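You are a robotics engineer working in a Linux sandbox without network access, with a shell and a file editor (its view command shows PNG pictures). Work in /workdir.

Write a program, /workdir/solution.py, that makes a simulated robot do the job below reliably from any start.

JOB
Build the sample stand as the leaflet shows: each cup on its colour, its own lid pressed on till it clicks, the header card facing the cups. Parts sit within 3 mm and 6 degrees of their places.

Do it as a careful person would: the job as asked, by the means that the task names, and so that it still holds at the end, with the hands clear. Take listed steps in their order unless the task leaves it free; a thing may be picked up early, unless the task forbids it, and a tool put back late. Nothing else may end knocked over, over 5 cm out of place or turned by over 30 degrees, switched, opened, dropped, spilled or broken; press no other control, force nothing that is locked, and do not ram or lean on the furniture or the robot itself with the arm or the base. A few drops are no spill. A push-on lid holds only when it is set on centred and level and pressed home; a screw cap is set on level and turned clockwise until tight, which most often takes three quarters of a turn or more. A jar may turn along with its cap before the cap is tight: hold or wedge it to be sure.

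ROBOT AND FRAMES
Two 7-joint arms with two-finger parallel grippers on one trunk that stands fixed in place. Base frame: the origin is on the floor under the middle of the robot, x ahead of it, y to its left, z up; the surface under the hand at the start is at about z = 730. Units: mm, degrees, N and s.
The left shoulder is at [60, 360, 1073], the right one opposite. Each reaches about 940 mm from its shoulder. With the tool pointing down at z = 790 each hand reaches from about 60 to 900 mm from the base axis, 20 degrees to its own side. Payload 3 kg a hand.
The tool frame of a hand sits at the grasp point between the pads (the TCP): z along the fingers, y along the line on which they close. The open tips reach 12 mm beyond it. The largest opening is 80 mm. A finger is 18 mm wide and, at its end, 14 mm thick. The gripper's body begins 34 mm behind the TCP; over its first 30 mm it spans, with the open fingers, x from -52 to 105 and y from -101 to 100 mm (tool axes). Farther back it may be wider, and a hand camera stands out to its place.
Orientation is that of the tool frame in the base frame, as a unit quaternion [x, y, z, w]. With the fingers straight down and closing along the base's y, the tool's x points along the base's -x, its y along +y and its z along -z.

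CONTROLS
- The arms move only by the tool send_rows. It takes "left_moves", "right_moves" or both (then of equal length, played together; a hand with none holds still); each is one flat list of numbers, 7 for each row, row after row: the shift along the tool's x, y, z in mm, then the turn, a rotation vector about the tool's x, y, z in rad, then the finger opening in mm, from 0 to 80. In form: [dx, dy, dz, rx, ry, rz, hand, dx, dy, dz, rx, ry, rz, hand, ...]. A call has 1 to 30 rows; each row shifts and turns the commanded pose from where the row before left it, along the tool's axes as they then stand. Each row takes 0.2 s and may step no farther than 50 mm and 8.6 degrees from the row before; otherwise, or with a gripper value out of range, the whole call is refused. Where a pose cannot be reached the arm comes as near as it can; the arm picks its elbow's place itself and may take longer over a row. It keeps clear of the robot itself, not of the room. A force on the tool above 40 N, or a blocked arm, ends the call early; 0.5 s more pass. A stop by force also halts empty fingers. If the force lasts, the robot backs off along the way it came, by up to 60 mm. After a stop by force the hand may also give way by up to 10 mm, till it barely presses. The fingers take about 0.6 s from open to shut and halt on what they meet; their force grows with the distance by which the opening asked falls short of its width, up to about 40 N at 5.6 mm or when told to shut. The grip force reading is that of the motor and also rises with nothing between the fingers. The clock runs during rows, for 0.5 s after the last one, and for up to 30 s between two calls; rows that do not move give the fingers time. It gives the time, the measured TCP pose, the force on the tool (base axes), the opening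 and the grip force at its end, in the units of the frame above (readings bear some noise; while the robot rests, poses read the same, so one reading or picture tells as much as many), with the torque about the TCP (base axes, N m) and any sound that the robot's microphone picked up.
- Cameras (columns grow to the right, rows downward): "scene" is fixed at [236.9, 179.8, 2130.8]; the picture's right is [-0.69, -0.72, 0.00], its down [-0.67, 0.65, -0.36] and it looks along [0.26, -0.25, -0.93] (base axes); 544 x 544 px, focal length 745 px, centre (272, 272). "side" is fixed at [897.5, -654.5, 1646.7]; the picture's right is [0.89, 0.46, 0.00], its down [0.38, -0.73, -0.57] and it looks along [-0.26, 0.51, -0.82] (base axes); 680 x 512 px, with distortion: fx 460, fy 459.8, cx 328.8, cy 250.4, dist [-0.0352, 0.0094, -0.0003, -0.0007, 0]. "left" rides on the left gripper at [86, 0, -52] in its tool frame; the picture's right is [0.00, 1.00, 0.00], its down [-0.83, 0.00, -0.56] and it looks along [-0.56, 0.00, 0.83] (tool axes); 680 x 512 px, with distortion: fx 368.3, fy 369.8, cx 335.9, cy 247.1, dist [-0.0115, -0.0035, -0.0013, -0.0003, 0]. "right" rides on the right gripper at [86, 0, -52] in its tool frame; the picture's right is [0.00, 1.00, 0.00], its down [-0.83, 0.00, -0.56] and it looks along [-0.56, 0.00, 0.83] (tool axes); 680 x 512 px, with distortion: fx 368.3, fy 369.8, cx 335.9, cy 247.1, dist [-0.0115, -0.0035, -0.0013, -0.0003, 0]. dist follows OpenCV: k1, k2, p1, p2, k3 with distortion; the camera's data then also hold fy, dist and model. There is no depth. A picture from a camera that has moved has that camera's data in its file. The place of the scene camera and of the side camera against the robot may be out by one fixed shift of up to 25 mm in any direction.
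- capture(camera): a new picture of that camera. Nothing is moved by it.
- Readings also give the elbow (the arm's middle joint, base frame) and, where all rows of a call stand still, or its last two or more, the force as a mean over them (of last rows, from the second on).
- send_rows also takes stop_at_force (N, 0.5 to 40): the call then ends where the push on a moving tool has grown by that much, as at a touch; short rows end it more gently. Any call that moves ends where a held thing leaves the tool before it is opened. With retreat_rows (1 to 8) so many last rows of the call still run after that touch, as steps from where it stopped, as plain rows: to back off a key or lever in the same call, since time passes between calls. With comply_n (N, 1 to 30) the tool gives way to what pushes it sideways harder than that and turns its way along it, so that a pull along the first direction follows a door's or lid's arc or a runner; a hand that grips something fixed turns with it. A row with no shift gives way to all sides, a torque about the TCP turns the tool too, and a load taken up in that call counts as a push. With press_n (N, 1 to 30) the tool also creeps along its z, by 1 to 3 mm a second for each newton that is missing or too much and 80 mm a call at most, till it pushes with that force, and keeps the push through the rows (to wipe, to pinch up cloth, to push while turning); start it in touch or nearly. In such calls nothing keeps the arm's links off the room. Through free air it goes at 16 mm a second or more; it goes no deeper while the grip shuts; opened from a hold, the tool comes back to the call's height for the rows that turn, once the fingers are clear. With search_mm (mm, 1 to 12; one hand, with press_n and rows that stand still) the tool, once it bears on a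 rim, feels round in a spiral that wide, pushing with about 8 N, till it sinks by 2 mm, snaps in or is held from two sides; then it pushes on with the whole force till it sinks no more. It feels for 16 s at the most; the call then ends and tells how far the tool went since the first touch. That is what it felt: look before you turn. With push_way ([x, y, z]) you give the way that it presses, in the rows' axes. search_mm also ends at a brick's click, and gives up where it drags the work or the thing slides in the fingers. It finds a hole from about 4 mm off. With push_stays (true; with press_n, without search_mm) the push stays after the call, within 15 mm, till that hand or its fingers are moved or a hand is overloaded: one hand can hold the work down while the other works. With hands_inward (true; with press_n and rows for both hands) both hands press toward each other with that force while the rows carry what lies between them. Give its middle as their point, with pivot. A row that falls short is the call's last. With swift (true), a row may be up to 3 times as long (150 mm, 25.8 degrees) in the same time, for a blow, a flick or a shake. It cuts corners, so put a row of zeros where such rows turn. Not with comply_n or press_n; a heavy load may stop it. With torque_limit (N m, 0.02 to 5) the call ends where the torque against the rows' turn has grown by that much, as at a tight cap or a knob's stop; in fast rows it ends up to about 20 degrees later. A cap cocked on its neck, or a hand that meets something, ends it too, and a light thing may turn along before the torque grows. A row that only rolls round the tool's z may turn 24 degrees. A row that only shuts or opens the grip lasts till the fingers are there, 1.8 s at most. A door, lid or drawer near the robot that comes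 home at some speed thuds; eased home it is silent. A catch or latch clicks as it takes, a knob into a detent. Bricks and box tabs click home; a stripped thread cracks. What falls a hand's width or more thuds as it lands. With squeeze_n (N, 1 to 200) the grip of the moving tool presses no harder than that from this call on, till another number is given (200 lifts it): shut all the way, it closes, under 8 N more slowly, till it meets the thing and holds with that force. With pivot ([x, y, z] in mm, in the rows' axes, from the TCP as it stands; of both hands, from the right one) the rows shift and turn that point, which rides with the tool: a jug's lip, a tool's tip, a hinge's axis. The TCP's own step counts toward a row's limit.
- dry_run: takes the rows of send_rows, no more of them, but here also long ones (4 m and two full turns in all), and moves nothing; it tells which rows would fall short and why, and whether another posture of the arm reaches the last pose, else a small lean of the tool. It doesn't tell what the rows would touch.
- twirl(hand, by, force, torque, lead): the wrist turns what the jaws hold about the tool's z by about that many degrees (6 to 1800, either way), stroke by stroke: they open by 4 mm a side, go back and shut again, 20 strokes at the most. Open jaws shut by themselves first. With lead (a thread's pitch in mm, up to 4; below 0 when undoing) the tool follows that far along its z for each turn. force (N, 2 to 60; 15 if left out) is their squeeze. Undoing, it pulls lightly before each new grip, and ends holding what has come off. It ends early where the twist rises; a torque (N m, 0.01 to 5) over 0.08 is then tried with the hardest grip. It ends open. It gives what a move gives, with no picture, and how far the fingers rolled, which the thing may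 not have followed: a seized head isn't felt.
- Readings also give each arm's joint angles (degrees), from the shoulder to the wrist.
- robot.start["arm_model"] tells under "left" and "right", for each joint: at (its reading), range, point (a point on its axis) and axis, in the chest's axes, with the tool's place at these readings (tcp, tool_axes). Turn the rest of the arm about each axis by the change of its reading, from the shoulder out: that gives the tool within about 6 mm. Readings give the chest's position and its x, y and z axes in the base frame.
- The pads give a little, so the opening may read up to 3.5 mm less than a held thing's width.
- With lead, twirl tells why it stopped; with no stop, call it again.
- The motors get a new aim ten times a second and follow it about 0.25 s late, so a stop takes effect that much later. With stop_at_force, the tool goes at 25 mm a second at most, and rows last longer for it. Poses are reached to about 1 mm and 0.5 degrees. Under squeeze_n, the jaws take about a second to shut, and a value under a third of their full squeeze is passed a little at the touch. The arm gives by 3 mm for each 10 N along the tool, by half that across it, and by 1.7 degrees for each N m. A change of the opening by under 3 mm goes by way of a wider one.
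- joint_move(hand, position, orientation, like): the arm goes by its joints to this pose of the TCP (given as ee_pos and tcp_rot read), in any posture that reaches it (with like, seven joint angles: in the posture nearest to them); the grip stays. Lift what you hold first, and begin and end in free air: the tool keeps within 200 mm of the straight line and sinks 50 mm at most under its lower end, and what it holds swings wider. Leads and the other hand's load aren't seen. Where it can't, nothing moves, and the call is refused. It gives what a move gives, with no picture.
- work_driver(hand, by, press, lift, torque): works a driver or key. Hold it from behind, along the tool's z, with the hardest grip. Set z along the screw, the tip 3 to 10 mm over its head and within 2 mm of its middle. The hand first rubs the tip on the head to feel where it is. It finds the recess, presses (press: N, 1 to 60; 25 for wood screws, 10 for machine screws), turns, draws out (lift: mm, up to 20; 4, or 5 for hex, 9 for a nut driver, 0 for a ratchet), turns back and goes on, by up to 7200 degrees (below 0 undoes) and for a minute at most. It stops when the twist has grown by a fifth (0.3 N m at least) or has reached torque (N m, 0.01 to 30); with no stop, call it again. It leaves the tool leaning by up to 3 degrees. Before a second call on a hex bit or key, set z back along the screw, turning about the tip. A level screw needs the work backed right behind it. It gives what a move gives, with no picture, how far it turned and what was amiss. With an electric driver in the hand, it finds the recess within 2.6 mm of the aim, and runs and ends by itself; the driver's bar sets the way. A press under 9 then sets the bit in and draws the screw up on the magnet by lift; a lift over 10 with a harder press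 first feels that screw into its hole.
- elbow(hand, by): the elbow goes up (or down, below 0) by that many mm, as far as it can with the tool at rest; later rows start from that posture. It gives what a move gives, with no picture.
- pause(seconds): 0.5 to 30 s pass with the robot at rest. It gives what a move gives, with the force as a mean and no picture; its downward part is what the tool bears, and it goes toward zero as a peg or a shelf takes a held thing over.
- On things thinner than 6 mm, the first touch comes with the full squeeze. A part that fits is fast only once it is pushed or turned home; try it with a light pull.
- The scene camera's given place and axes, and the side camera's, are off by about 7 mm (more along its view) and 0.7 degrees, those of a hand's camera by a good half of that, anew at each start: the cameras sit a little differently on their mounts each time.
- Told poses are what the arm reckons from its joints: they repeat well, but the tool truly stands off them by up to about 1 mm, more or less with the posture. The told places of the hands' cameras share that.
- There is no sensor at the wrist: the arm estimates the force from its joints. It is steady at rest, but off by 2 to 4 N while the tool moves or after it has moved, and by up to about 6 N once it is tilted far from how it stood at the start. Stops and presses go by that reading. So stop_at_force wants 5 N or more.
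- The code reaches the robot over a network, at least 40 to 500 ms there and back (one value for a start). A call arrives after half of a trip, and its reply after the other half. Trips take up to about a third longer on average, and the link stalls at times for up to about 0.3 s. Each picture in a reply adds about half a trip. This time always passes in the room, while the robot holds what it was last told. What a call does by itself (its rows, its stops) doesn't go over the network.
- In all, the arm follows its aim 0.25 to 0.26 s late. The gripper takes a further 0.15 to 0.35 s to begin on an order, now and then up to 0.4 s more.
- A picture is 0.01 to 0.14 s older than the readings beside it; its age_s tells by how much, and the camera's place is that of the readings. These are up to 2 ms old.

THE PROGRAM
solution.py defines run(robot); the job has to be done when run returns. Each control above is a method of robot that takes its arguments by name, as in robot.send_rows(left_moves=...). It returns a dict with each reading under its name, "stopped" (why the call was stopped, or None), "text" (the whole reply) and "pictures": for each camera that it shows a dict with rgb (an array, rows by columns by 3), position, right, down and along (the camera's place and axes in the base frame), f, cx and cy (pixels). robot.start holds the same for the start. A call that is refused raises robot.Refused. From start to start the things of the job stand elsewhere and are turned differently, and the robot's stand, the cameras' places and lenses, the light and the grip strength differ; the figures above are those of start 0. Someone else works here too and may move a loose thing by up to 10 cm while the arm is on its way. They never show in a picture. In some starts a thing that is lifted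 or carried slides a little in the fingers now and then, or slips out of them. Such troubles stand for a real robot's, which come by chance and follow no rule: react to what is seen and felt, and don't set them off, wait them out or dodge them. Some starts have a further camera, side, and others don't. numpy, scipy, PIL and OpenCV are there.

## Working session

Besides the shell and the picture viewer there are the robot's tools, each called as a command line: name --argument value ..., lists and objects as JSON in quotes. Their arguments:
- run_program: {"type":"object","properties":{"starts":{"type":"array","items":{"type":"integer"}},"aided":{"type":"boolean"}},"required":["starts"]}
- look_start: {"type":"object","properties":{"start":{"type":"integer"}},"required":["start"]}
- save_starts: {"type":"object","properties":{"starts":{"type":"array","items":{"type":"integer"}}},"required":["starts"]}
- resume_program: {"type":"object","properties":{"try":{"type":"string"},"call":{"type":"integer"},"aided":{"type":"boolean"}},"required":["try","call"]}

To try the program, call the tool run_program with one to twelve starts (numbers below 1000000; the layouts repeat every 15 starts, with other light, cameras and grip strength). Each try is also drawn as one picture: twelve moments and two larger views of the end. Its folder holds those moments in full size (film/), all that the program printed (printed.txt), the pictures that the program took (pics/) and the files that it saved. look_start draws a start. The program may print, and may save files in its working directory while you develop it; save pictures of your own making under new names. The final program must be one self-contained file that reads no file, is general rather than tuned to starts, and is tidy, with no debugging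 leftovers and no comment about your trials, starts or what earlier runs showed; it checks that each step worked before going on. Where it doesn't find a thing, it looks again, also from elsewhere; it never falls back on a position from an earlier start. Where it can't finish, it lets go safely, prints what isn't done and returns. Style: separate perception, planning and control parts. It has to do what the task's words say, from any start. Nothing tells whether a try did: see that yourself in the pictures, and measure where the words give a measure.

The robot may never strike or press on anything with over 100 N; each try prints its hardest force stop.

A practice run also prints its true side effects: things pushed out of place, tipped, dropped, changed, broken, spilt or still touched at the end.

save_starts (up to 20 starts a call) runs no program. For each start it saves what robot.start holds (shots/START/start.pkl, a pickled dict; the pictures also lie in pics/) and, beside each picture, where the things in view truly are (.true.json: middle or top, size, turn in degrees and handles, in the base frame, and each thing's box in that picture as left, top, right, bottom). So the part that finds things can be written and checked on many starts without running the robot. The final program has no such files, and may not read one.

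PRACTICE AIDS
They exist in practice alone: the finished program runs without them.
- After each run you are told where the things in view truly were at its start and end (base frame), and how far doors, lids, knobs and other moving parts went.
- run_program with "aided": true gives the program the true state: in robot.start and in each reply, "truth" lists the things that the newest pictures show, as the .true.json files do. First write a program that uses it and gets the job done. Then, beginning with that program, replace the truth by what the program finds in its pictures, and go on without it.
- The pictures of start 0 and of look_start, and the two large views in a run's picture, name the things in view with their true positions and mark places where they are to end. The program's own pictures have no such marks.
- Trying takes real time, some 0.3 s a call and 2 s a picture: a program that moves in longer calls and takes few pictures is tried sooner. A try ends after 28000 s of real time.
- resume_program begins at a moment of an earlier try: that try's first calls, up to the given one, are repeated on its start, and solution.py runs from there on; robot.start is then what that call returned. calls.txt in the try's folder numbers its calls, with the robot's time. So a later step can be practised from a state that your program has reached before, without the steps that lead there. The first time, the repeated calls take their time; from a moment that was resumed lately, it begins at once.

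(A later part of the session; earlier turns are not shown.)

```bash
cd /workdir; ls; wc -l src/*.py; cat src/a_geom.py src/b_parts.py
```

```text
__pycache__
dev
pics
runs
shots
solution.py
src
src_v1
src_v2
src_v3
src_v4
src_v5
start0
   274 src/a_geom.py
   207 src/b_parts.py
   344 src/c_vision.py
   240 src/d_detect.py
   485 src/e_plan.py
   178 src/f_control.py
   461 src/g_job.py
   174 src/h_steps.py
  2363 total
"""Builds the cup sample stand: uprights, shelf, pegs, cups, lids and header card.

Units are mm, degrees, N and s. A pose is a 4 x 4 matrix in the robot's base frame.
"""
import itertools
import re
from collections import Counter
from contextlib import suppress
from dataclasses import dataclass, replace
from functools import cached_property

import cv2
import numpy as np
from scipy import ndimage, sparse
from scipy.spatial.transform import Rotation


# ======================================================================================
# Geometry
# ======================================================================================

UP = np.array([0.0, 0.0, 1.0])


def shift(x=0.0, y=0.0, z=0.0):
    pose = np.eye(4)
    pose[:3, 3] = x, y, z
    return pose


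def turn(axis, degrees):
    a, b = {'x': (1, 2), 'y': (2, 0), 'z': (0, 1)}[axis]
    c, s = np.cos(np.radians(degrees)), np.sin(np.radians(degrees))
    pose = np.eye(4)
    pose[a, a], pose[a, b], pose[b, a], pose[b, b] = c, -s, s, c
    return pose


def flat(x, y, z, yaw=0.0):
    return shift(x, y, z) @ turn('z', yaw)


def raised(pose, height):
    return shift(z=height) @ pose


def at_least(pose, z):
    """A pose, raised to a height if it lies lower."""
    return raised(pose, max(0.0, z - pose[2, 3]))


def twist(v):
    """The pose of a shift v[:3] with a rotation vector v[3:] in degrees."""
    pose = shift(*v[:3])
    pose[:3, :3] = cv2.Rodrigues(np.radians(np.asarray(v[3:], float)))[0]
    return pose


def untwist(pose):
    return np.r_[pose[:3, 3], Rotation.from_matrix(pose[:3, :3]).as_rotvec(degrees=True)]


def inverse(pose):
    return np.linalg.inv(pose)


def apply(pose, points):
    return np.asarray(points, float) @ pose[:3, :3].T + pose[:3, 3]


def yaw_of(pose):
    return np.degrees(np.arctan2(pose[1, 0] - pose[0, 1], pose[0, 0] + pose[1, 1]))


def tilt_of(pose):
    return np.degrees(np.arccos(np.clip(pose[2, 2], -1, 1)))


def wrap(degrees, period=360.0):
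    return (degrees + period / 2) % period - period / 2


def gap(a, b):
    """Distance and angle between two poses."""
    v = untwist(inverse(a) @ b)
    return np.linalg.norm(v[:3]), np.linalg.norm(v[3:])


def ring(radius, z, count, x=0.0, y=0.0):
    angles = np.arange(count) * 2 * np.pi / count
    return np.c_[x + radius * np.cos(angles), y + radius * np.sin(angles), np.full(count, z)]


def lattice(xs, ys, zs):
    return np.array(list(itertools.product(xs, ys, zs)), float)


class Convex:
    """A convex solid: the points p with normals @ p <= offsets."""

    def __init__(self, normals, offsets, corners):
        self.normals, self.offsets = np.array(normals, float), np.array(offsets, float)
        self.corners = np.array(corners, float)

    @classmethod
    def box(cls, xs, ys, zs):
        lo, hi = np.array([sorted(xs), sorted(ys), sorted(zs)]).T
        return cls(np.r_[np.eye(3), -np.eye(3)], np.r_[hi, -lo], lattice(xs, ys, zs))

    @classmethod
    def cone(cls, x, y, zs, radii, outer=False, sides=24):
        """A cut cone as a prism, drawn inside the circle or, with outer, round it."""
        around = ring(1, 0, sides)[:, :2]
        r0, r1 = np.array(radii) * (1.0 if outer else np.cos(np.pi / sides))
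        slope = (r1 - r0) / (zs[1] - zs[0])
        scale = 1 / np.hypot(1, slope)
        normals = np.r_[np.c_[around, np.full(sides, -slope)] * scale, [[0, 0, 1], [0, 0, -1]]]
        offsets = np.r_[(around @ [x, y] + r0 - slope * zs[0]) * scale, zs[1], -zs[0]]
        corners = np.vstack([ring(r, z, sides, x, y) for r, z in zip(radii, zs)])
        return cls(normals, offsets, corners)

    def moved(self, pose):
        normals = self.normals @ pose[:3, :3].T
        return Convex(normals, self.offsets + normals @ pose[:3, 3], apply(pose, self.corners))

    def crossing(self, points, rays, grow):
        """The stretch of t in which points + t * rays lies in the solid, grown by so much."""
        room = self.offsets + grow - points @ self.normals.T
        rate = rays @ self.normals.T
        t = room / np.where(np.abs(rate) < 1e-9, 1e-9, rate)
        leaving = rate > -1e-9
        return np.where(leaving, -np.inf, t).max(1), np.where(leaving, t, np.inf).min(1)

    def distance(self, points):
        """A lower bound of the distance from the solid, below zero inside it."""
        return (points @ self.normals.T - self.offsets).max(-1)


class Shape:
    """A thing's solids with their hollows, and the edges and colours that a picture shows of it.
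    It looks the same after a turn by its period (0 if it is round), and stands so high above the table.
    A doubtful share of its patches of colour may look wrong, and it may lean by its slack about its x."""

    def __init__(self, spacing=2.0, period=360, stand=0.0):
        self.spacing, self.period, self.stand = spacing, period, stand
        self.doubtful, self.slack = 0.0, 0.0
        self.solids, self.cones, self.tubes, self.patches, self.marks = [], [], [], [], []
        self.points, self.tangents = np.zeros((0, 3)), np.zeros((0, 3))

    def paint(self, tint, spots, wanted=True):
        """Spots that show this tint or, if it is not wanted, anything else."""
        self.patches.append((tint, np.array(list(spots), float), wanted))

    def mark(self, tint, point, area):
        """A patch of colour by which the thing can be picked out."""
        self.marks.append((tint, np.array(point, float), area))

    def solid(self, body, *hollows):
        self.solids.append((body, hollows))

    def line(self, a, b):
        a, b = np.array(a, float), np.array(b, float)
        length = np.linalg.norm(b - a)
        count = max(2, int(length / self.spacing + 0.37))
        inset = min(1.2, length / 4) / length
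        self.points = np.r_[self.points, a + np.linspace(inset, 1 - inset, count)[:, None] * (b - a)]
        self.tangents = np.r_[self.tangents, np.tile((b - a) / length, (count, 1))]

    def outline(self, xs, ys, zs):
        """The edges of a box, or of a rectangle where one of the spans is a single value."""
        for a, b in itertools.combinations(itertools.product(xs, ys, zs), 2):
            if np.count_nonzero(np.subtract(a, b)) == 1:
                self.line(a, b)

    def circle(self, x, y, z, radius, count=48):
        self.points = np.r_[self.points, ring(radius, z, count, x, y)]
        self.tangents = np.r_[self.tangents, np.cross([0, 0, 1], ring(1, 0, count))]

    def cone(self, zs, radii, *hollows):
        self.solid(Convex.cone(0, 0, zs, radii), *hollows)
        self.cones.append((zs, radii))

    def tube(self, z, radius, thickness):
        """A rolled rim."""
        core = Shape()
        core.circle(0, 0, z, radius, 56)
        self.tubes.append((core, thickness))

    def edges(self, eye):
        """Edge points and tangents, with the silhouettes of round bodies as seen from the eye, and which
        of them belong to a rim: those run so that the bright rim is always on the same side."""
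        points, tangents = [self.points], [self.tangents]
        for core, thickness in self.tubes:
            across = np.cross(core.tangents, eye - core.points)
            across *= thickness / np.linalg.norm(across, axis=1, keepdims=True)
            points += [core.points + across, core.points - across]
            tangents += [core.tangents, -core.tangents]
        first, last = len(self.points), sum(map(len, points))
        for (z0, z1), (r0, r1) in self.cones:
            level = r0 + (r1 - r0) / (z1 - z0) * (eye[2] - z0)
            spread = np.arccos(np.clip(level / max(np.hypot(*eye[:2]), 1e-6), -1, 1))
            for angle in np.arctan2(eye[1], eye[0]) + np.array([spread, -spread]):
                a, b = (np.array([r * np.cos(angle), r * np.sin(angle), z]) for r, z in ((r0, z0), (r1, z1)))
                steps = np.linspace(0.15, 0.85, max(2, int((z1 - z0) / self.spacing + 0.37)))
                points.append(a + steps[:, None] * (b - a))
                tangents.append(np.tile((b - a) / np.linalg.norm(b - a), (len(steps), 1)))
        index = np.arange(sum(map(len, points)))
        return np.vstack(points), np.vstack(tangents), (index >= first) & (index < last)

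    def faces(self, points, eye):
        """Which points on or by the shape the eye sees, and not at a grazing angle."""
        rays = (eye - points) / np.linalg.norm(eye - points, axis=1, keepdims=True)
        return ~self.hides(points, eye, -0.4) & (self.distance(points + 6 * rays) > 2.2)

    def hides(self, points, eye, grow=-0.08):
        """Which of the points (in the shape's frame) lie behind the shape for the eye."""
        rays = eye - points
        hidden = np.zeros(len(points), bool)
        for body, hollows in self.solids:
            enter, leave = body.crossing(points, rays, grow)
            enter, leave = np.maximum(enter, 0), np.minimum(leave, 1)
            hit = np.flatnonzero((enter < leave) & ~hidden)
            for hollow in hollows:
                first, last = hollow.crossing(points[hit], rays[hit], -grow)
                hit = hit[(first > enter[hit]) | (last < leave[hit])]
            hidden[hit] = True
        return hidden

    def distance(self, points):
        return np.min([body.distance(points) for body, _ in self.solids], axis=0)

    def corners(self):
        return np.vstack([body.corners for body, _ in self.solids] + [core.points for core, _ in self.tubes])


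class Group(Shape):
    """Shapes that are fixed to each other, given as (shape, pose) pairs."""

    def __init__(self, members):
        super().__init__()
        self.members, self.doubtful = members, 0.3 if len(members) > 1 else 0.0
        for shape, pose in members:
            for body, hollows in shape.solids:
                self.solid(body.moved(pose), *(hollow.moved(pose) for hollow in hollows))
            for tint, point, area in shape.marks:
                self.mark(tint, apply(pose, point), area)
        for shape, pose in members:
            for tint, spots, wanted in shape.patches:
                spots = apply(pose, spots)
                spots = spots[~self.hides(spots, np.array([0, 0, 3000]), -0.4)]
                if wanted and tint != 'table' and len(spots) > 4:
                    self.paint(tint, spots)

    def edges(self, eye):
        found = []
        for shape, pose in self.members:
            points, tangents, rims = shape.edges(apply(inverse(pose), eye))
            found.append((apply(pose, points), tangents @ pose[:3, :3].T, rims))
        return [np.concatenate(column) for column in zip(*found)]


class Squeezed(Shape):
    """A soft shape, pressed together along its y to a share of its width."""

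    def __init__(self, shape, share):
        super().__init__()
        self.shape, self.scale = shape, np.array([1.0, share, 1.0])

    def edges(self, eye):
        points, tangents, rims = self.shape.edges(eye / self.scale)
        return points * self.scale, tangents * self.scale, rims

    def hides(self, points, eye, grow=-0.08):
        return self.shape.hides(points / self.scale, eye / self.scale, grow)

# ======================================================================================
# The kit: each part's shape in its own frame, with z up from its underside
# ======================================================================================

COLOURS = ('yellow', 'green', 'red', 'blue', 'black')
DOT_X = dict(zip(COLOURS, (-132.15, -74.05, -11.25, 55.3, 124.6)))
DOT_RADIUS = dict(zip(COLOURS, (18.9, 20.7, 22.8, 23.4, 23.9)))
HOLE_RADIUS = dict(zip(COLOURS, (18.1, 19.9, 22.0, 22.7, 23.3)))
CUP_HEIGHT = dict(zip(COLOURS, (42.0, 47.0, 50.0, 56.0, 64.0)))
CUP_RADIUS = dict(zip(COLOURS, (20.4, 22.7, 25.0, 26.4, 28.0)))
CUP_FOOT = dict(zip(COLOURS, (15.0, 16.85, 18.7, 19.5, 20.1)))
LID_RADIUS = dict(zip(COLOURS, (21.9, 24.2, 26.7, 27.9, 29.5)))
LID_HEIGHT, LID_SKIRT, LID_OVERLAP = 13.9, 5.2, 4.0
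BASE_TOP, ROW_Y, MORTISE_X, MORTISE_FLOOR = 21.9, -6.95, 175.95, 10.2
SLOT_Y, SLOT_FLOOR = 34.1, 10.0
SHOULDER, UPRIGHT_HEIGHT, CROSS_HOLE_Z = 27.6, 54.7, 42.1
SHELF_THICKNESS = 8.8
SHELF_TOP = MORTISE_FLOOR + SHOULDER + SHELF_THICKNESS
PEG_SIDE, PEG_HALF = 8.8, 27.9
CARD_HEIGHT, CARD_BAND, CARD_SEAT = 114.5, 57.0, 6.1
HOLDER_HALF, HOLDER_TOP = 25.0, 21.0


def span(half, middle=0.0):
    return middle - half, middle + half


def base_shape():
    shape = Shape(4.0)
    pockets = [(span(9.5, x), span(24.5, ROW_Y), MORTISE_FLOOR) for x in span(MORTISE_X)]
    pockets.append((span(80.85), span(2.95, SLOT_Y), SLOT_FLOOR))
    shape.outline(span(197.85), span(46.85), (BASE_TOP,))
    for colour in COLOURS:
        shape.circle(DOT_X[colour], ROW_Y, BASE_TOP, DOT_RADIUS[colour])
        shape.paint(colour, ring(DOT_RADIUS[colour] - 5, BASE_TOP, 8, DOT_X[colour], ROW_Y))
        if colour != 'black':
            shape.mark(colour, (DOT_X[colour], ROW_Y, BASE_TOP), np.pi * DOT_RADIUS[colour] ** 2)
    shape.paint('wood', lattice(range(-180, 181, 30), (-39, 25, 42), [BASE_TOP]))
    shape.spacing = 2.0
    for xs, ys, _ in pockets:
        shape.outline(xs, ys, (BASE_TOP,))
    shape.solid(Convex.box(span(197.85), span(46.85), (0, BASE_TOP)),
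                *(Convex.box(xs, ys, (floor, BASE_TOP + 3)) for xs, ys, floor in pockets))
    return shape


def shelf_shape():
    shape = Shape(3.0)
    faces, through = (0, SHELF_THICKNESS), (-3, SHELF_THICKNESS + 3)
    shape.outline(span(194.85), span(28.9), faces)
    hollows = []
    for x in span(MORTISE_X):
        shape.outline(span(10.0, x), span(11.5), faces)
        hollows.append(Convex.box(span(10.0, x), span(11.5), through))
    for colour in COLOURS:
        for z in faces:
            shape.circle(DOT_X[colour], 0, z, HOLE_RADIUS[colour], 40)
        hollows.append(Convex.cone(DOT_X[colour], 0, through, [HOLE_RADIUS[colour]] * 2, outer=True))
        shape.mark('shaded mat', (DOT_X[colour], 0, SHELF_THICKNESS / 2), 0.9 * np.pi * HOLE_RADIUS[colour] ** 2)
    shape.solid(Convex.box(span(194.85), span(28.9), faces), *hollows)
    webs = [-157, -104, -44, 22, 90, 157]
    shape.paint('shelf', lattice(webs, (-24, -12, 0, 12, 24), [SHELF_THICKNESS]))
    shape.paint('shelf', lattice(span(184), span(21), [SHELF_THICKNESS]))
    shape.paint('shelf', np.vstack([ring(HOLE_RADIUS[c] - 6, 6, 6, DOT_X[c]) for c in COLOURS]), False)
    shape.paint('shelf', np.r_[lattice(webs, span(37), [0]), lattice(span(205), (-15, 0, 15), [0])], False)
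    return shape


def upright_shape():
    shape = Shape(1.8, 180)
    thick, foot, tenon = 8.8, 23.75, 10.85
    profile = [(-foot, 0), (foot, 0), (foot, SHOULDER), (tenon, SHOULDER), (tenon, UPRIGHT_HEIGHT),
               (-tenon, UPRIGHT_HEIGHT), (-tenon, SHOULDER), (-foot, SHOULDER)]
    for a, b in zip(profile, profile[1:] + profile[:1]):
        shape.line((-thick, *a), (thick, *a))
        for x in span(thick):
            shape.line((x, *a), (x, *b))
    for y in span(tenon):
        shape.outline(span(5.3), (y,), span(5.25, CROSS_HOLE_Z))
    shape.solid(Convex.box(span(thick), span(foot), (0, SHOULDER)))
    shape.solid(Convex.box(span(thick), span(tenon), (0, UPRIGHT_HEIGHT)),
                Convex.box(span(5.3), span(tenon + 3), span(5.25, CROSS_HOLE_Z)))
    shape.paint('wood', lattice(span(6.5), (-21, -15, 15, 21), [SHOULDER]))
    shape.paint('wood', lattice(span(6.5), (-8, 0, 8), [UPRIGHT_HEIGHT]))
    shape.paint('wood', np.r_[lattice(span(thick), (-20, 0, 20), [5]), lattice(span(6), span(foot), [5])])
    shape.paint('table', np.r_[lattice(span(15), (-20, 0, 20), [0]), lattice(span(6), span(30), [0])])
    shape.mark('wood', (0, 0, 25), 1700)
    return shape


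def peg_shape():
    shape = Shape(1.3, 180)
    half, nose, straight = PEG_SIDE / 2, 3.2, PEG_HALF - 3.1
    for x, z in itertools.product((-1, 1), repeat=2):
        shape.line((x * half, -straight, half + z * half), (x * half, straight, half + z * half))
        for y in (-1, 1):
            shape.line((x * half, y * straight, half + z * half), (x * nose, y * PEG_HALF, half + z * nose))
    for y in span(PEG_HALF):
        shape.outline(span(nose), (y,), span(nose, half))
    shape.solid(Convex.box(span(half), span(straight), (0, PEG_SIDE)))
    shape.solid(Convex.box(span(nose), span(PEG_HALF), span(nose, half)))
    shape.paint('peg', lattice(span(2), range(-24, 25, 6), [PEG_SIDE]))
    shape.paint('table', np.r_[lattice(span(11), (-24, -12, 0, 12, 24), [0]), lattice(span(2), span(34), [0])])
    shape.mark('peg', (0, 0, half), 620)
    return shape


def cup_wall(colour, z):
    """The radius of a cup's wall at a height."""
    return np.interp(z, (0, CUP_HEIGHT[colour] - 2.5), (CUP_FOOT[colour], CUP_RADIUS[colour] - 1.4))


def cup_shape(colour):
    shape = Shape(2.5, 0)
    height, radius = CUP_HEIGHT[colour], CUP_RADIUS[colour]
    for z in (0, 0.355 * height, 0.662 * height):
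        shape.circle(0, 0, z, cup_wall(colour, z), 40)
    shape.tube(height - 0.9, radius - 0.95, 0.95)
    shape.cone((0, height - 2.5), (CUP_FOOT[colour], cup_wall(colour, height)))
    shape.paint('paper', np.r_[ring(radius - 3.5, height, 16), ring(radius / 2, height, 6)])
    shape.paint('ink' if colour == 'black' else colour, ring(cup_wall(colour, 0.18 * height), 0.18 * height, 24))
    shape.paint('table', ring(radius + 8, 0, 16))
    shape.mark('paper', (0, 0, height - 2), np.pi * radius ** 2)
    return shape


def lid_shape(colour):
    shape = Shape(2.5, 0)
    radius = LID_RADIUS[colour]
    neck, crown = radius - 3.45, radius - 4.15
    for z, r in ((0, radius), (LID_SKIRT, radius), (LID_SKIRT, neck), (LID_HEIGHT, crown)):
        shape.circle(0, 0, z, r, 56)
    shape.cone((0, LID_SKIRT), (radius, radius))
    shape.cone((LID_SKIRT, LID_HEIGHT), (neck, crown))
    shape.paint(colour, np.r_[ring(crown - 1.5, LID_HEIGHT, 16), ring(crown / 2, LID_HEIGHT, 6)])
    shape.paint('table', ring(radius + 6, 0, 16))
    shape.mark(colour, (0, 0, LID_HEIGHT / 2), np.pi * radius ** 2)
    return shape


def card_shape():
    """The header card; its print faces -y."""
    shape = Shape(3.0, stand=CARD_SEAT)
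    shape.slack = 2.0
    size = span(79.7), span(2.5), (0, CARD_HEIGHT)
    shape.outline(*size)
    shape.line((-79.7, -2.5, CARD_BAND), (79.7, -2.5, CARD_BAND))
    shape.solid(Convex.box(*size))
    shape.paint('teal', lattice(range(-75, 76, 25), [-2.5], (CARD_BAND + 4, CARD_HEIGHT - 4)))
    shape.paint('pale', lattice(range(-75, 76, 25), [-2.5], (CARD_BAND - 5, 34)))
    shape.paint('teal', lattice(span(87), [-2.5], (65, 85, 105)), False)
    shape.paint('wood', lattice((-34, -17, 0, 17, 34), (-15, -8), [HOLDER_TOP - CARD_SEAT]))
    shape.mark('teal', (0, -2.5, (CARD_BAND + CARD_HEIGHT) / 2), 11000)
    shape.mark('wood', (0, -14, 10), 3000)
    return shape


def holder_shape():
    """The wooden foot in which the card stands at first."""
    shape = Shape(2.5)
    blocks = [(span(HOLDER_HALF), (0, CARD_SEAT))] + [((y * 3.0, y * 19.0), (CARD_SEAT, HOLDER_TOP)) for y in (-1, 1)]
    for ys, zs in blocks:
        shape.outline(span(39.9), ys, zs)
        shape.solid(Convex.box(span(39.9), ys, zs))
    return shape


def finger_shape(opening):
    """The two fingers in the tool frame, with the edges that the hand's own camera sees."""
    shape = Shape(1.0)
    front, tip, heel = 9.6, 9.4, -4.8
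    for side in (-1, 1):
        face, inner, back, outer = (side * (opening / 2 + y) for y in (-0.5, 2.5, 8.85, 13.6))
        shape.line((front, inner, tip), (front, back, tip))
        shape.line((front, back, tip - 1), (front, back, heel))
        shape.line((front, outer, tip - 2), (front, outer, heel))
        shape.line((-front, inner, heel), (-front, back, heel))
        shape.line((-front, back, heel), (front, back, heel))
        shape.solid(Convex.box(span(9.8), (face, outer + side), (heel - 0.5, 11)))
        shape.solid(Convex.box(span(11), (back - side, side * (opening / 2 + 27)), (-36, heel)))
    return shape


@dataclass(eq=False)
class Thing:
    """A part with the pose at which it was last seen, or None while that is not known. Its seat is its pose on
    the base once it is mounted. It was last brought to the tried seat; the way out is the shift that frees it there."""
    kind: str
    shape: Shape
    colour: str = ''
    pose: np.ndarray = None
    seat: np.ndarray = None
    tried_seat: np.ndarray = None
    way_out: np.ndarray = None

    def __post_init__(self):
        corners = self.shape.corners()
        self.centre = (corners.min(0) + corners.max(0)) / 2
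        self.radius = np.linalg.norm(corners - self.centre, axis=1).max()

    def __str__(self):
        return f'{self.colour} {self.kind}'.strip()

    @property
    def middle(self):
        return apply(self.pose, self.centre)
```

```bash
cd /workdir; cat src/g_job.py
```

```text
# ======================================================================================
# The job: keeping track of the parts, and taking and setting them down
# ======================================================================================

TABLE, TRAVEL_HEIGHT, SWING_HEIGHT = 730.0, 215.0, 250.0
PARKING = (400, 520, 1020, 0)
SURVEY = ((400, 400, 1000, 0), (400, 110, 1000, 0), (650, 110, 1000, 0), (650, 400, 1000, 0),
          (810, 430, 1040, -90), (560, 300, 960, -90), (660, 170, 980, -165))
SECOND_LOOK = ((420, 300, 960, -165), (560, 420, 960, -165), (720, 300, 1000, 0), (520, 250, 960, 45),
               (720, 150, 1000, -90))
SQUEEZES = {'upright': 30, 'shelf': 200, 'peg': 20, 'cup': 1, 'lid': 20, 'card': 30}
CUP_DENT = 5.0
PROBES = 0.7 * np.array([(0, 0, 0), (0, 0, 0), (0, 1, 1), (0, -1, -1), (1, 0, 0), (-1, 0, 0)])


def mirrored(side, x, y, z, yaw):
    """A pose of the left hand, pointing down, or its mirror image for the right one."""
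    return flat(x, SIDES[side] * y, z, SIDES[side] * yaw) @ DOWN


def misfit(thing, pose, goal):
    """How far any point of a part is from where it would be at the goal."""
    if not thing.shape.period:
        goal = goal @ turn('z', yaw_of(inverse(goal) @ pose))
    corners = thing.shape.corners()
    return np.linalg.norm(apply(pose, corners) - apply(goal, corners), axis=1).max()


@dataclass
class Hold:
    """A part between an arm's fingers, the grip as it is by now, and the spot from which the part came."""
    arm: Arm
    thing: Thing
    grip: Grip
    origin: np.ndarray

    @property
    def held(self):
        """The part's pose in the tool frame."""
        return inverse(self.grip.tool)

    @property
    def pose(self):
        return self.arm.pose @ self.held

    @property
    def soft(self):
        return self.thing.kind == 'cup'

    @property
    def shape(self):
        if self.soft:
            return Squeezed(self.thing.shape, min(1.0, (self.arm.width + 0.3) / self.grip.width))
        return self.thing.shape

    @property
    def filled(self):
        """Whether the fingers stand as far apart as the part asks."""
        return 0.75 * self.grip.width - 1.5 < self.arm.width < self.grip.width + 2

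    def tool_for(self, pose):
        return pose @ self.grip.tool

    def lag(self, goal, way):
        """How far the part still is from a pose, along a direction."""
        return (goal - self.pose)[:3, 3] @ way


class Workbench:
    """What is where, and the looking and moving that all steps share."""

    def __init__(self, robot):
        self.link = Link(robot)
        self.arms = {side: Arm(self.link, side) for side in SIDES}
        self.base, self.shelf = Thing('base', base_shape()), Thing('shelf', shelf_shape())
        self.card, self.holder = Thing('card', card_shape()), Thing('holder', holder_shape())
        self.uprights = [Thing('upright', upright_shape()) for _ in range(2)]
        self.pegs = [Thing('peg', peg_shape()) for _ in range(2)]
        self.cups = [Thing('cup', cup_shape(colour), colour) for colour in COLOURS]
        self.lids = [Thing('lid', lid_shape(colour), colour) for colour in COLOURS]
        self.parts = [self.base, self.shelf, self.card, *self.cups, *self.uprights, *self.lids, *self.pegs]
        self.things = [*self.parts, self.holder]
        self.level, self.planner, self.hold = TABLE, None, None
        self.card_home, self.dragged = None, False
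        self.failed_picks, self.focus = [], None

    def free_arms(self):
        return [arm for arm in self.arms.values() if self.hold is None or arm is not self.hold.arm]

    def loose(self):
        """The parts that are neither mounted nor held."""
        held = self.hold and self.hold.thing
        return [thing for thing in self.parts if thing.seat is None and thing not in (self.base, held)]

    def stand(self):
        """The base with all that is mounted on it."""
        members = [(self.base.shape, np.eye(4))] + [(t.shape, t.seat) for t in self.parts if t.seat is not None]
        return Thing('stand', Group(members), pose=self.base.pose)

    def move_stand(self, pose):
        self.base.pose = pose
        for thing in self.parts:
            if thing.seat is not None:
                thing.pose = pose @ thing.seat

    def stand_card(self, pose):
        """Notes where the card stands in its holder, and the holder's first place."""
        self.card.pose, self.holder.pose = pose, flat(*pose[:2, 3], self.level, yaw_of(pose))
        if self.card_home is None:
            self.card_home = pose

    # ---- seeing ----

    def tour(self, views):
        """Pictures of the table from the free hands."""
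        pictures = []
        for arm in self.free_arms():
            own, arm.opening = [], 80.0
            for view in views:
                self.travel(arm, mirrored(arm.side, *view))
                own.append(arm.look())
            if arm.camera.table_tint is None:
                calibrate_on_fingers(arm.camera, own[:3])
                learn_table_tint(arm.camera, own, self.level)
            pictures += own
        return pictures

    def look_round(self, point):
        """Close pictures of a place from several sides."""
        pictures = []
        for side, tool in self.planner.viewpoints(point, [arm.side for arm in self.free_arms()]):
            self.arms[side].opening = 80.0
            self.travel(self.arms[side], tool)
            pictures.append(self.arms[side].look())
        return pictures

    def survey(self):
        """Finds the stand and all loose parts anew, and maps what else stands about."""
        close = [] if self.focus is None else self.look_round(self.focus)
        hints = {thing: thing.pose for thing in self.loose()}
        for thing in hints:
            thing.pose = None
        pictures = list(close)
        for views in (SURVEY, SECOND_LOOK):
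            pictures += self.tour(views)
            self.find_stand(pictures)
            for thing, hint in hints.items():
                if thing.pose is None and not self.find_at_seat(thing, close):
                    self.find_on_table(thing, pictures, hint)
            if all(thing.pose is not None for thing in [self.base, *hints]):
                break
        if self.base.pose is None:
            raise Trouble('the base is not to be seen')
        for thing in self.parts:
            if thing.seat is not None and not self.see(thing, pictures, SEATED).good(0.45):
                self.find_on_table(thing, pictures)
        if self.planner is None:
            self.level += adjust(pictures, [thing for thing in self.things if thing.pose is not None])
        self.planner = Planner(self.things, Surroundings(pictures, self.things, self.level), self.level,
                               self.failed_picks)

    def find_stand(self, pictures):
        stand = self.stand()
        backing, stand.pose = find(stand, pictures, [], self.level, stand.pose)
        if backing > 0.3:
            if self.planner is None:
                self.level += adjust(pictures, [stand], (10, 8, 6, 4, 3, 2))
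            self.move_stand(stand.pose)

    def find_on_table(self, thing, pictures, hint=None):
        others = known(self.parts if thing is self.card else self.things, thing)
        backing, pose = find(thing, pictures, others, self.level, hint)
        if backing > (0.3 if thing.seat is None else 1.0):
            thing.pose, thing.seat, thing.tried_seat, thing.way_out = pose, None, None, None
            if thing is self.card:
                self.stand_card(pose)

    def find_at_seat(self, thing, pictures):
        """Whether a part is at the seat to which it was brought, be it only half way in."""
        if thing.tried_seat is not None and thing.way_out is not None and pictures:
            goal = self.base.pose @ thing.tried_seat
            fit = fit_on_way(thing, goal, thing.way_out, pictures, known(self.things, thing))
            if fit.good():
                thing.pose = fit.pose
                if thing.kind != 'lid':
                    self.note_seated(thing, pictures)
        return thing.pose is not None

    def note_seated(self, thing, pictures):
        """Whether pictures show a part in the seat to which it was brought. If so, it counts as mounted."""
        goal, fit = self.base.pose @ thing.tried_seat, self.see(thing, pictures, SEATED)
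        if not fit.good(0.45) or misfit(thing, fit.pose, goal) > 3:
            return False
        thing.pose = shift(*(apply(fit.pose, thing.centre) - apply(goal, thing.centre))[:2]) @ goal
        thing.pose = self.see(thing, pictures, PLAY).pose
        thing.seat = inverse(self.base.pose) @ thing.pose
        return True

    def in_hand(self, picture):
        return [] if self.hold is None else [(self.hold.shape, picture.hand @ self.hold.held)]

    def see(self, thing, pictures, spread):
        """Fits a part that is not in the hand to pictures."""
        return confirm(thing, thing.pose, pictures, known(self.things, thing) + self.in_hand(pictures[0]), spread)

    def see_stand(self, picture):
        fit = follow(self.stand(), picture, known([*self.loose(), self.holder]) + self.in_hand(picture))
        if not fit.good(0.4):
            raise Trouble('the stand is not where it was')
        self.move_stand(fit.pose)

    def see_hold(self):
        """Measures how the part sits in the fingers. Where it is hidden or that need not be known,
        their opening is proof enough."""
        hold, picture = self.hold, self.hold.arm.look()
        others = blockers(picture, hold.thing.shape, hold.pose, self.things)
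        fit = fit_in_hand(hold.shape, hold.held, picture, others, SOFT_IN_HAND if hold.soft else IN_HAND)
        if not hold.filled or not (fit.good(0.4) or fit.points < 25 or (hold.grip.rough and not hold.soft)):
            raise Trouble(f'the {hold.thing} is not in the fingers as it was taken')
        if fit.good(0.4):
            hold.grip = replace(hold.grip, tool=inverse(fit.pose))
        return picture

    # ---- moving ----

    def make_way(self, arm):
        for other in self.arms.values():
            if other is not arm:
                self.park(other)

    def choose(self, plans):
        """The cheapest plan that the robot's own reckoning agrees with."""
        height = self.level + TRAVEL_HEIGHT
        for plan in plans[:6]:
            arm, tool = self.arms[plan.pick.side], plan.pick.tool
            self.make_way(arm)
            onward = route(arm.side, tool, plan.target @ plan.pick.grip.tool, height)
            if arm.reaches(arm.route(tool, height) + onward):
                return plan
        return plans[0]

    def go(self, arm, path, step=45.0):
        """Follows a path. If the joints would come to their ends on it, the arm swings over, high above all things."""
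        if not arm.reaches(path):
            start, end = (at_least(pose, self.level + SWING_HEIGHT) for pose in (arm.pose, path[-1]))
            arm.slide((start - arm.pose)[:3, 3], step=step)
            if arm.swing(end):
                path = path[-1:]
        arm.move(*path, step=step)

    def travel(self, arm, goal, above=0.0):
        """Takes an empty hand over all things to a pose or to so far above it."""
        self.make_way(arm)
        if arm.twisted:
            self.park(arm)
            arm.swing(arm.pose)
        end = raised(goal, above)
        self.go(arm, [*arm.route(goal, max(end[2, 3], self.level + TRAVEL_HEIGHT))[:-1], end])

    def park(self, arm):
        goal = mirrored(arm.side, *PARKING)
        if gap(arm.pose, goal)[0] > 30:
            self.go(arm, arm.route(goal, self.level + TRAVEL_HEIGHT))

    def carry(self, pose):
        """Brings the held part to a pose, looking at it on the way. Returns the last picture."""
        hold, arm = self.hold, self.hold.arm
        self.make_way(arm)
        for _ in range(6):
            goal = hold.tool_for(pose)
            path = [goal]
            if np.linalg.norm((goal - arm.pose)[:2, 3]) > 15 or gap(goal, arm.pose)[1] > 10:
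                path = self.planner.carrying_route(arm.side, arm.pose, arm.roll, goal, hold.thing, hold.held) + path
            near = len(path) < 17
            try:
                self.go(arm, path if near else path[:-9], step=30)
            except Slip:
                near = False
                arm.still(4)
            picture = self.see_hold()
            if near:
                return picture
        raise Trouble(f'the {hold.thing} does not get to its place')

    # ---- taking and setting down ----

    def take(self, thing, pick):
        """Looks at the part from near by, brings the fingers round it and shuts them."""
        arm = self.arms[pick.side]
        arm.opening, self.focus = pick.opening, thing.middle
        self.travel(arm, pick.tool, 65)
        fit = self.see(thing, [arm.look()], STANDING)
        if not fit.good():
            raise Trouble(f'the {thing} is not where it was')
        correction = fit.pose @ inverse(thing.pose)
        tool, thing.pose = correction @ pick.tool, fit.pose
        clear = apply(thing.pose, thing.shape.corners())[:, 2].max() - tool[2, 3] + FINGER_TIP + 8
        arm.move(raised(tool, clear + 12), step=20)
        arm.settle(raised(tool, clear), 6 * UP, tolerance=0.8, tries=2)
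        if arm.feel(UP * (tool - arm.pose)[2, 3], 7) > 2.5:
            self.failed_picks.append(pick.tool)
            raise Trouble(f'the fingers met something on the way to the {thing}')
        if pick.second is not None:
            arm.move(correction @ pick.second, step=3)
        arm.shut(SQUEEZES[thing.kind], pick.grip.width - CUP_DENT if thing.kind == 'cup' else 0.0)
        x, _, z = (inverse(tool) @ arm.pose)[:3, 3] * (pick.second is None)
        hold = Hold(arm, thing, replace(pick.grip, tool=pick.grip.tool @ shift(x, 0, z)), thing.pose)
        if not hold.filled:
            self.failed_picks.append(pick.tool)
            raise Trouble(f'the fingers missed the {thing}')
        self.hold, thing.pose = hold, None

    def lift(self):
        hold = self.hold
        with suppress(Slip):
            if hold.thing.way_out is not None:
                self.back_out()
            else:
                hold.arm.slide(25 * hold.pose[:3, 2] if hold.thing is self.card else 15 * UP, step=8)
        self.see_hold()

    def let_go(self):
        hold, self.hold = self.hold, None
        hold.thing.pose = hold.pose
        hold.arm.open(hold.grip.width + 8)
        hold.arm.slide(20 * UP, step=8)
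        hold.arm.slide(40 * UP)

    def line_up(self, goal, way, depth, point=(0, 0, 0), tolerance=0.35):
        """Brings a point of the held part in front of an opening that begins so far before the goal."""
        hold = self.hold
        hold.thing.way_out = -(depth + 6) * way
        hold.arm.settle(shift(*-(depth + 3) * way) @ hold.tool_for(goal), -6 * way, apply(hold.held, point), tolerance)

    def plug_in(self, goal, depth):
        """Pushes the held part down into an opening."""
        hold = self.hold
        self.line_up(goal, -UP, depth)
        if hold.arm.feel((hold.lag(goal, -UP) + 2) * -UP) > 3.5:
            hold.arm.press(-UP, 8, 1.2)

    def back_out(self):
        """Draws the held part out of the opening into which it was going."""
        thing = self.hold.thing
        if thing.way_out is not None:
            self.hold.arm.slide(thing.way_out, step=6, comply_n=4)
            thing.way_out = None

    def set_down(self, pose):
        hold = self.hold
        self.carry(raised(pose, 25))
        hold.arm.feel((hold.lag(pose, -UP) - 0.5) * -UP, 5)
        self.let_go()
        hold.thing.pose = flat(*hold.thing.pose[:2, 3], pose[2, 3], yaw_of(hold.thing.pose))

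    def return_card(self):
        """Sets the held card back in its holder."""
        hold, self.card.tried_seat = self.hold, None
        for probe in PROBES:
            picture = self.carry(raised(self.holder.pose, HOLDER_TOP + 15))
            self.holder.pose = self.see(self.holder, [picture], STANDING).pose
            goal = raised(self.holder.pose, CARD_SEAT)
            self.plug_in(goal @ shift(*probe), HOLDER_TOP - CARD_SEAT)
            self.see_hold()
            if misfit(self.card, hold.pose, goal) < 6:
                self.card.way_out = None
                return self.let_go()
            self.back_out()
        raise Trouble('the card does not go into its holder')

    def put_away(self):
        """Sets the held part down where it came from or on a free spot."""
        hold = self.hold
        if hold.thing is self.card:
            return self.return_card()
        hold.grip = replace(hold.grip, run_up=0.0, rough=True)
        spots = self.planner.free_spots(hold.thing)[:8]
        if abs(hold.origin[2, 3] - self.level) < 2:
            spots.append(hold.origin)
        targets = [(spot @ symmetry, gap(spot, hold.pose)[0] / 100)
                   for spot in spots for symmetry in symmetries(hold.thing)]
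        places = self.planner.placings(hold.arm.side, hold.grip, hold.thing, targets)
        if not places:
            raise Trouble(f'there is no room to set the {hold.thing} down')
        self.set_down(places[0][1])

    def relay(self, plan):
        self.take(plan.thing, plan.pick)
        self.lift()
        self.set_down(plan.target)
        if plan.pick.grip.rough:
            self.find_on_table(plan.thing, self.look_round(plan.thing.middle), plan.thing.pose)

    def drag(self, plan):
        """Drags the card along in its holder."""
        for obstacle in plan.obstacles:
            plans = self.planner.asides(obstacle, [self.card.pose, *plan.path])
            if not plans:
                raise Trouble(f'the {obstacle} is in the way of the card')
            self.relay(self.choose(plans))
        self.take(self.card, plan.pick)
        self.see_hold()
        hold, self.dragged = self.hold, True
        try:
            hold.arm.move(*(raised(hold.tool_for(pose), 2.5) for pose in [hold.pose, *plan.path]), step=8)
            hold.arm.slide(-2 * UP)
        finally:
            self.let_go()
            self.stand_card(flat(*self.card.pose[:2, 3], self.level + CARD_SEAT, yaw_of(self.card.pose)))

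    def fetch(self, thing, seats, ignore=()):
        """Takes the part so that it can go to one of the seats. Returns that seat."""
        targets = [(self.base.pose @ seat @ symmetry, 0) for seat in seats for symmetry in symmetries(thing)]
        for _ in range(6):
            if self.hold is not None:
                if places := self.planner.placings(self.hold.arm.side, self.hold.grip, thing, targets, ignore):
                    return inverse(self.base.pose) @ places[0][1]
                self.put_away()
            if thing.pose is None:
                raise Trouble(f'the {thing} is not to be seen')
            if plans := self.planner.plans(thing, targets, ignore):
                self.take(thing, self.choose(plans).pick)
                self.lift()
                continue
            movable = [t for t in self.loose() if t.pose is not None and t not in (thing, self.card, self.shelf)]
            if plans := (self.planner.relays(thing, targets, ignore)
                         or self.planner.unblockings(thing, targets, ignore, movable)):
                self.relay(self.choose(plans))
            elif self.card.pose is not None and (plans := self.planner.clearings(thing, self.card, self.holder)):
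                self.drag(self.choose(plans))
            else:
                break
        raise Trouble(f'no hand can take the {thing} to its place')

    def still_held(self):
        """Whether a part is still between the fingers. The grip for a cup stays open without it."""
        hold = self.hold
        if hold is None:
            return False
        self.focus = apply(hold.pose, hold.thing.centre)
        hold.arm.still(4)
        if hold.filled and hold.soft:
            return fit_in_hand(hold.shape, hold.held, hold.arm.look(), (), SOFT_IN_HAND).good(0.35)
        return hold.filled

    def free_hands(self):
        """Puts away what a hand still holds, at worst just below it, and takes both hands off."""
        for _ in range(2):
            if self.still_held() and self.hold.thing.seat is None:
                with suppress(Trouble):
                    self.back_out()
                    self.put_away()
        if self.still_held():
            self.hold.arm.feel((self.level - self.hold.arm.pose[2, 3]) * UP)
            self.let_go()
        self.hold = None
        for arm in self.arms.values():
            arm.open(max(arm.opening, arm.width + 10))
            self.park(arm)
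```

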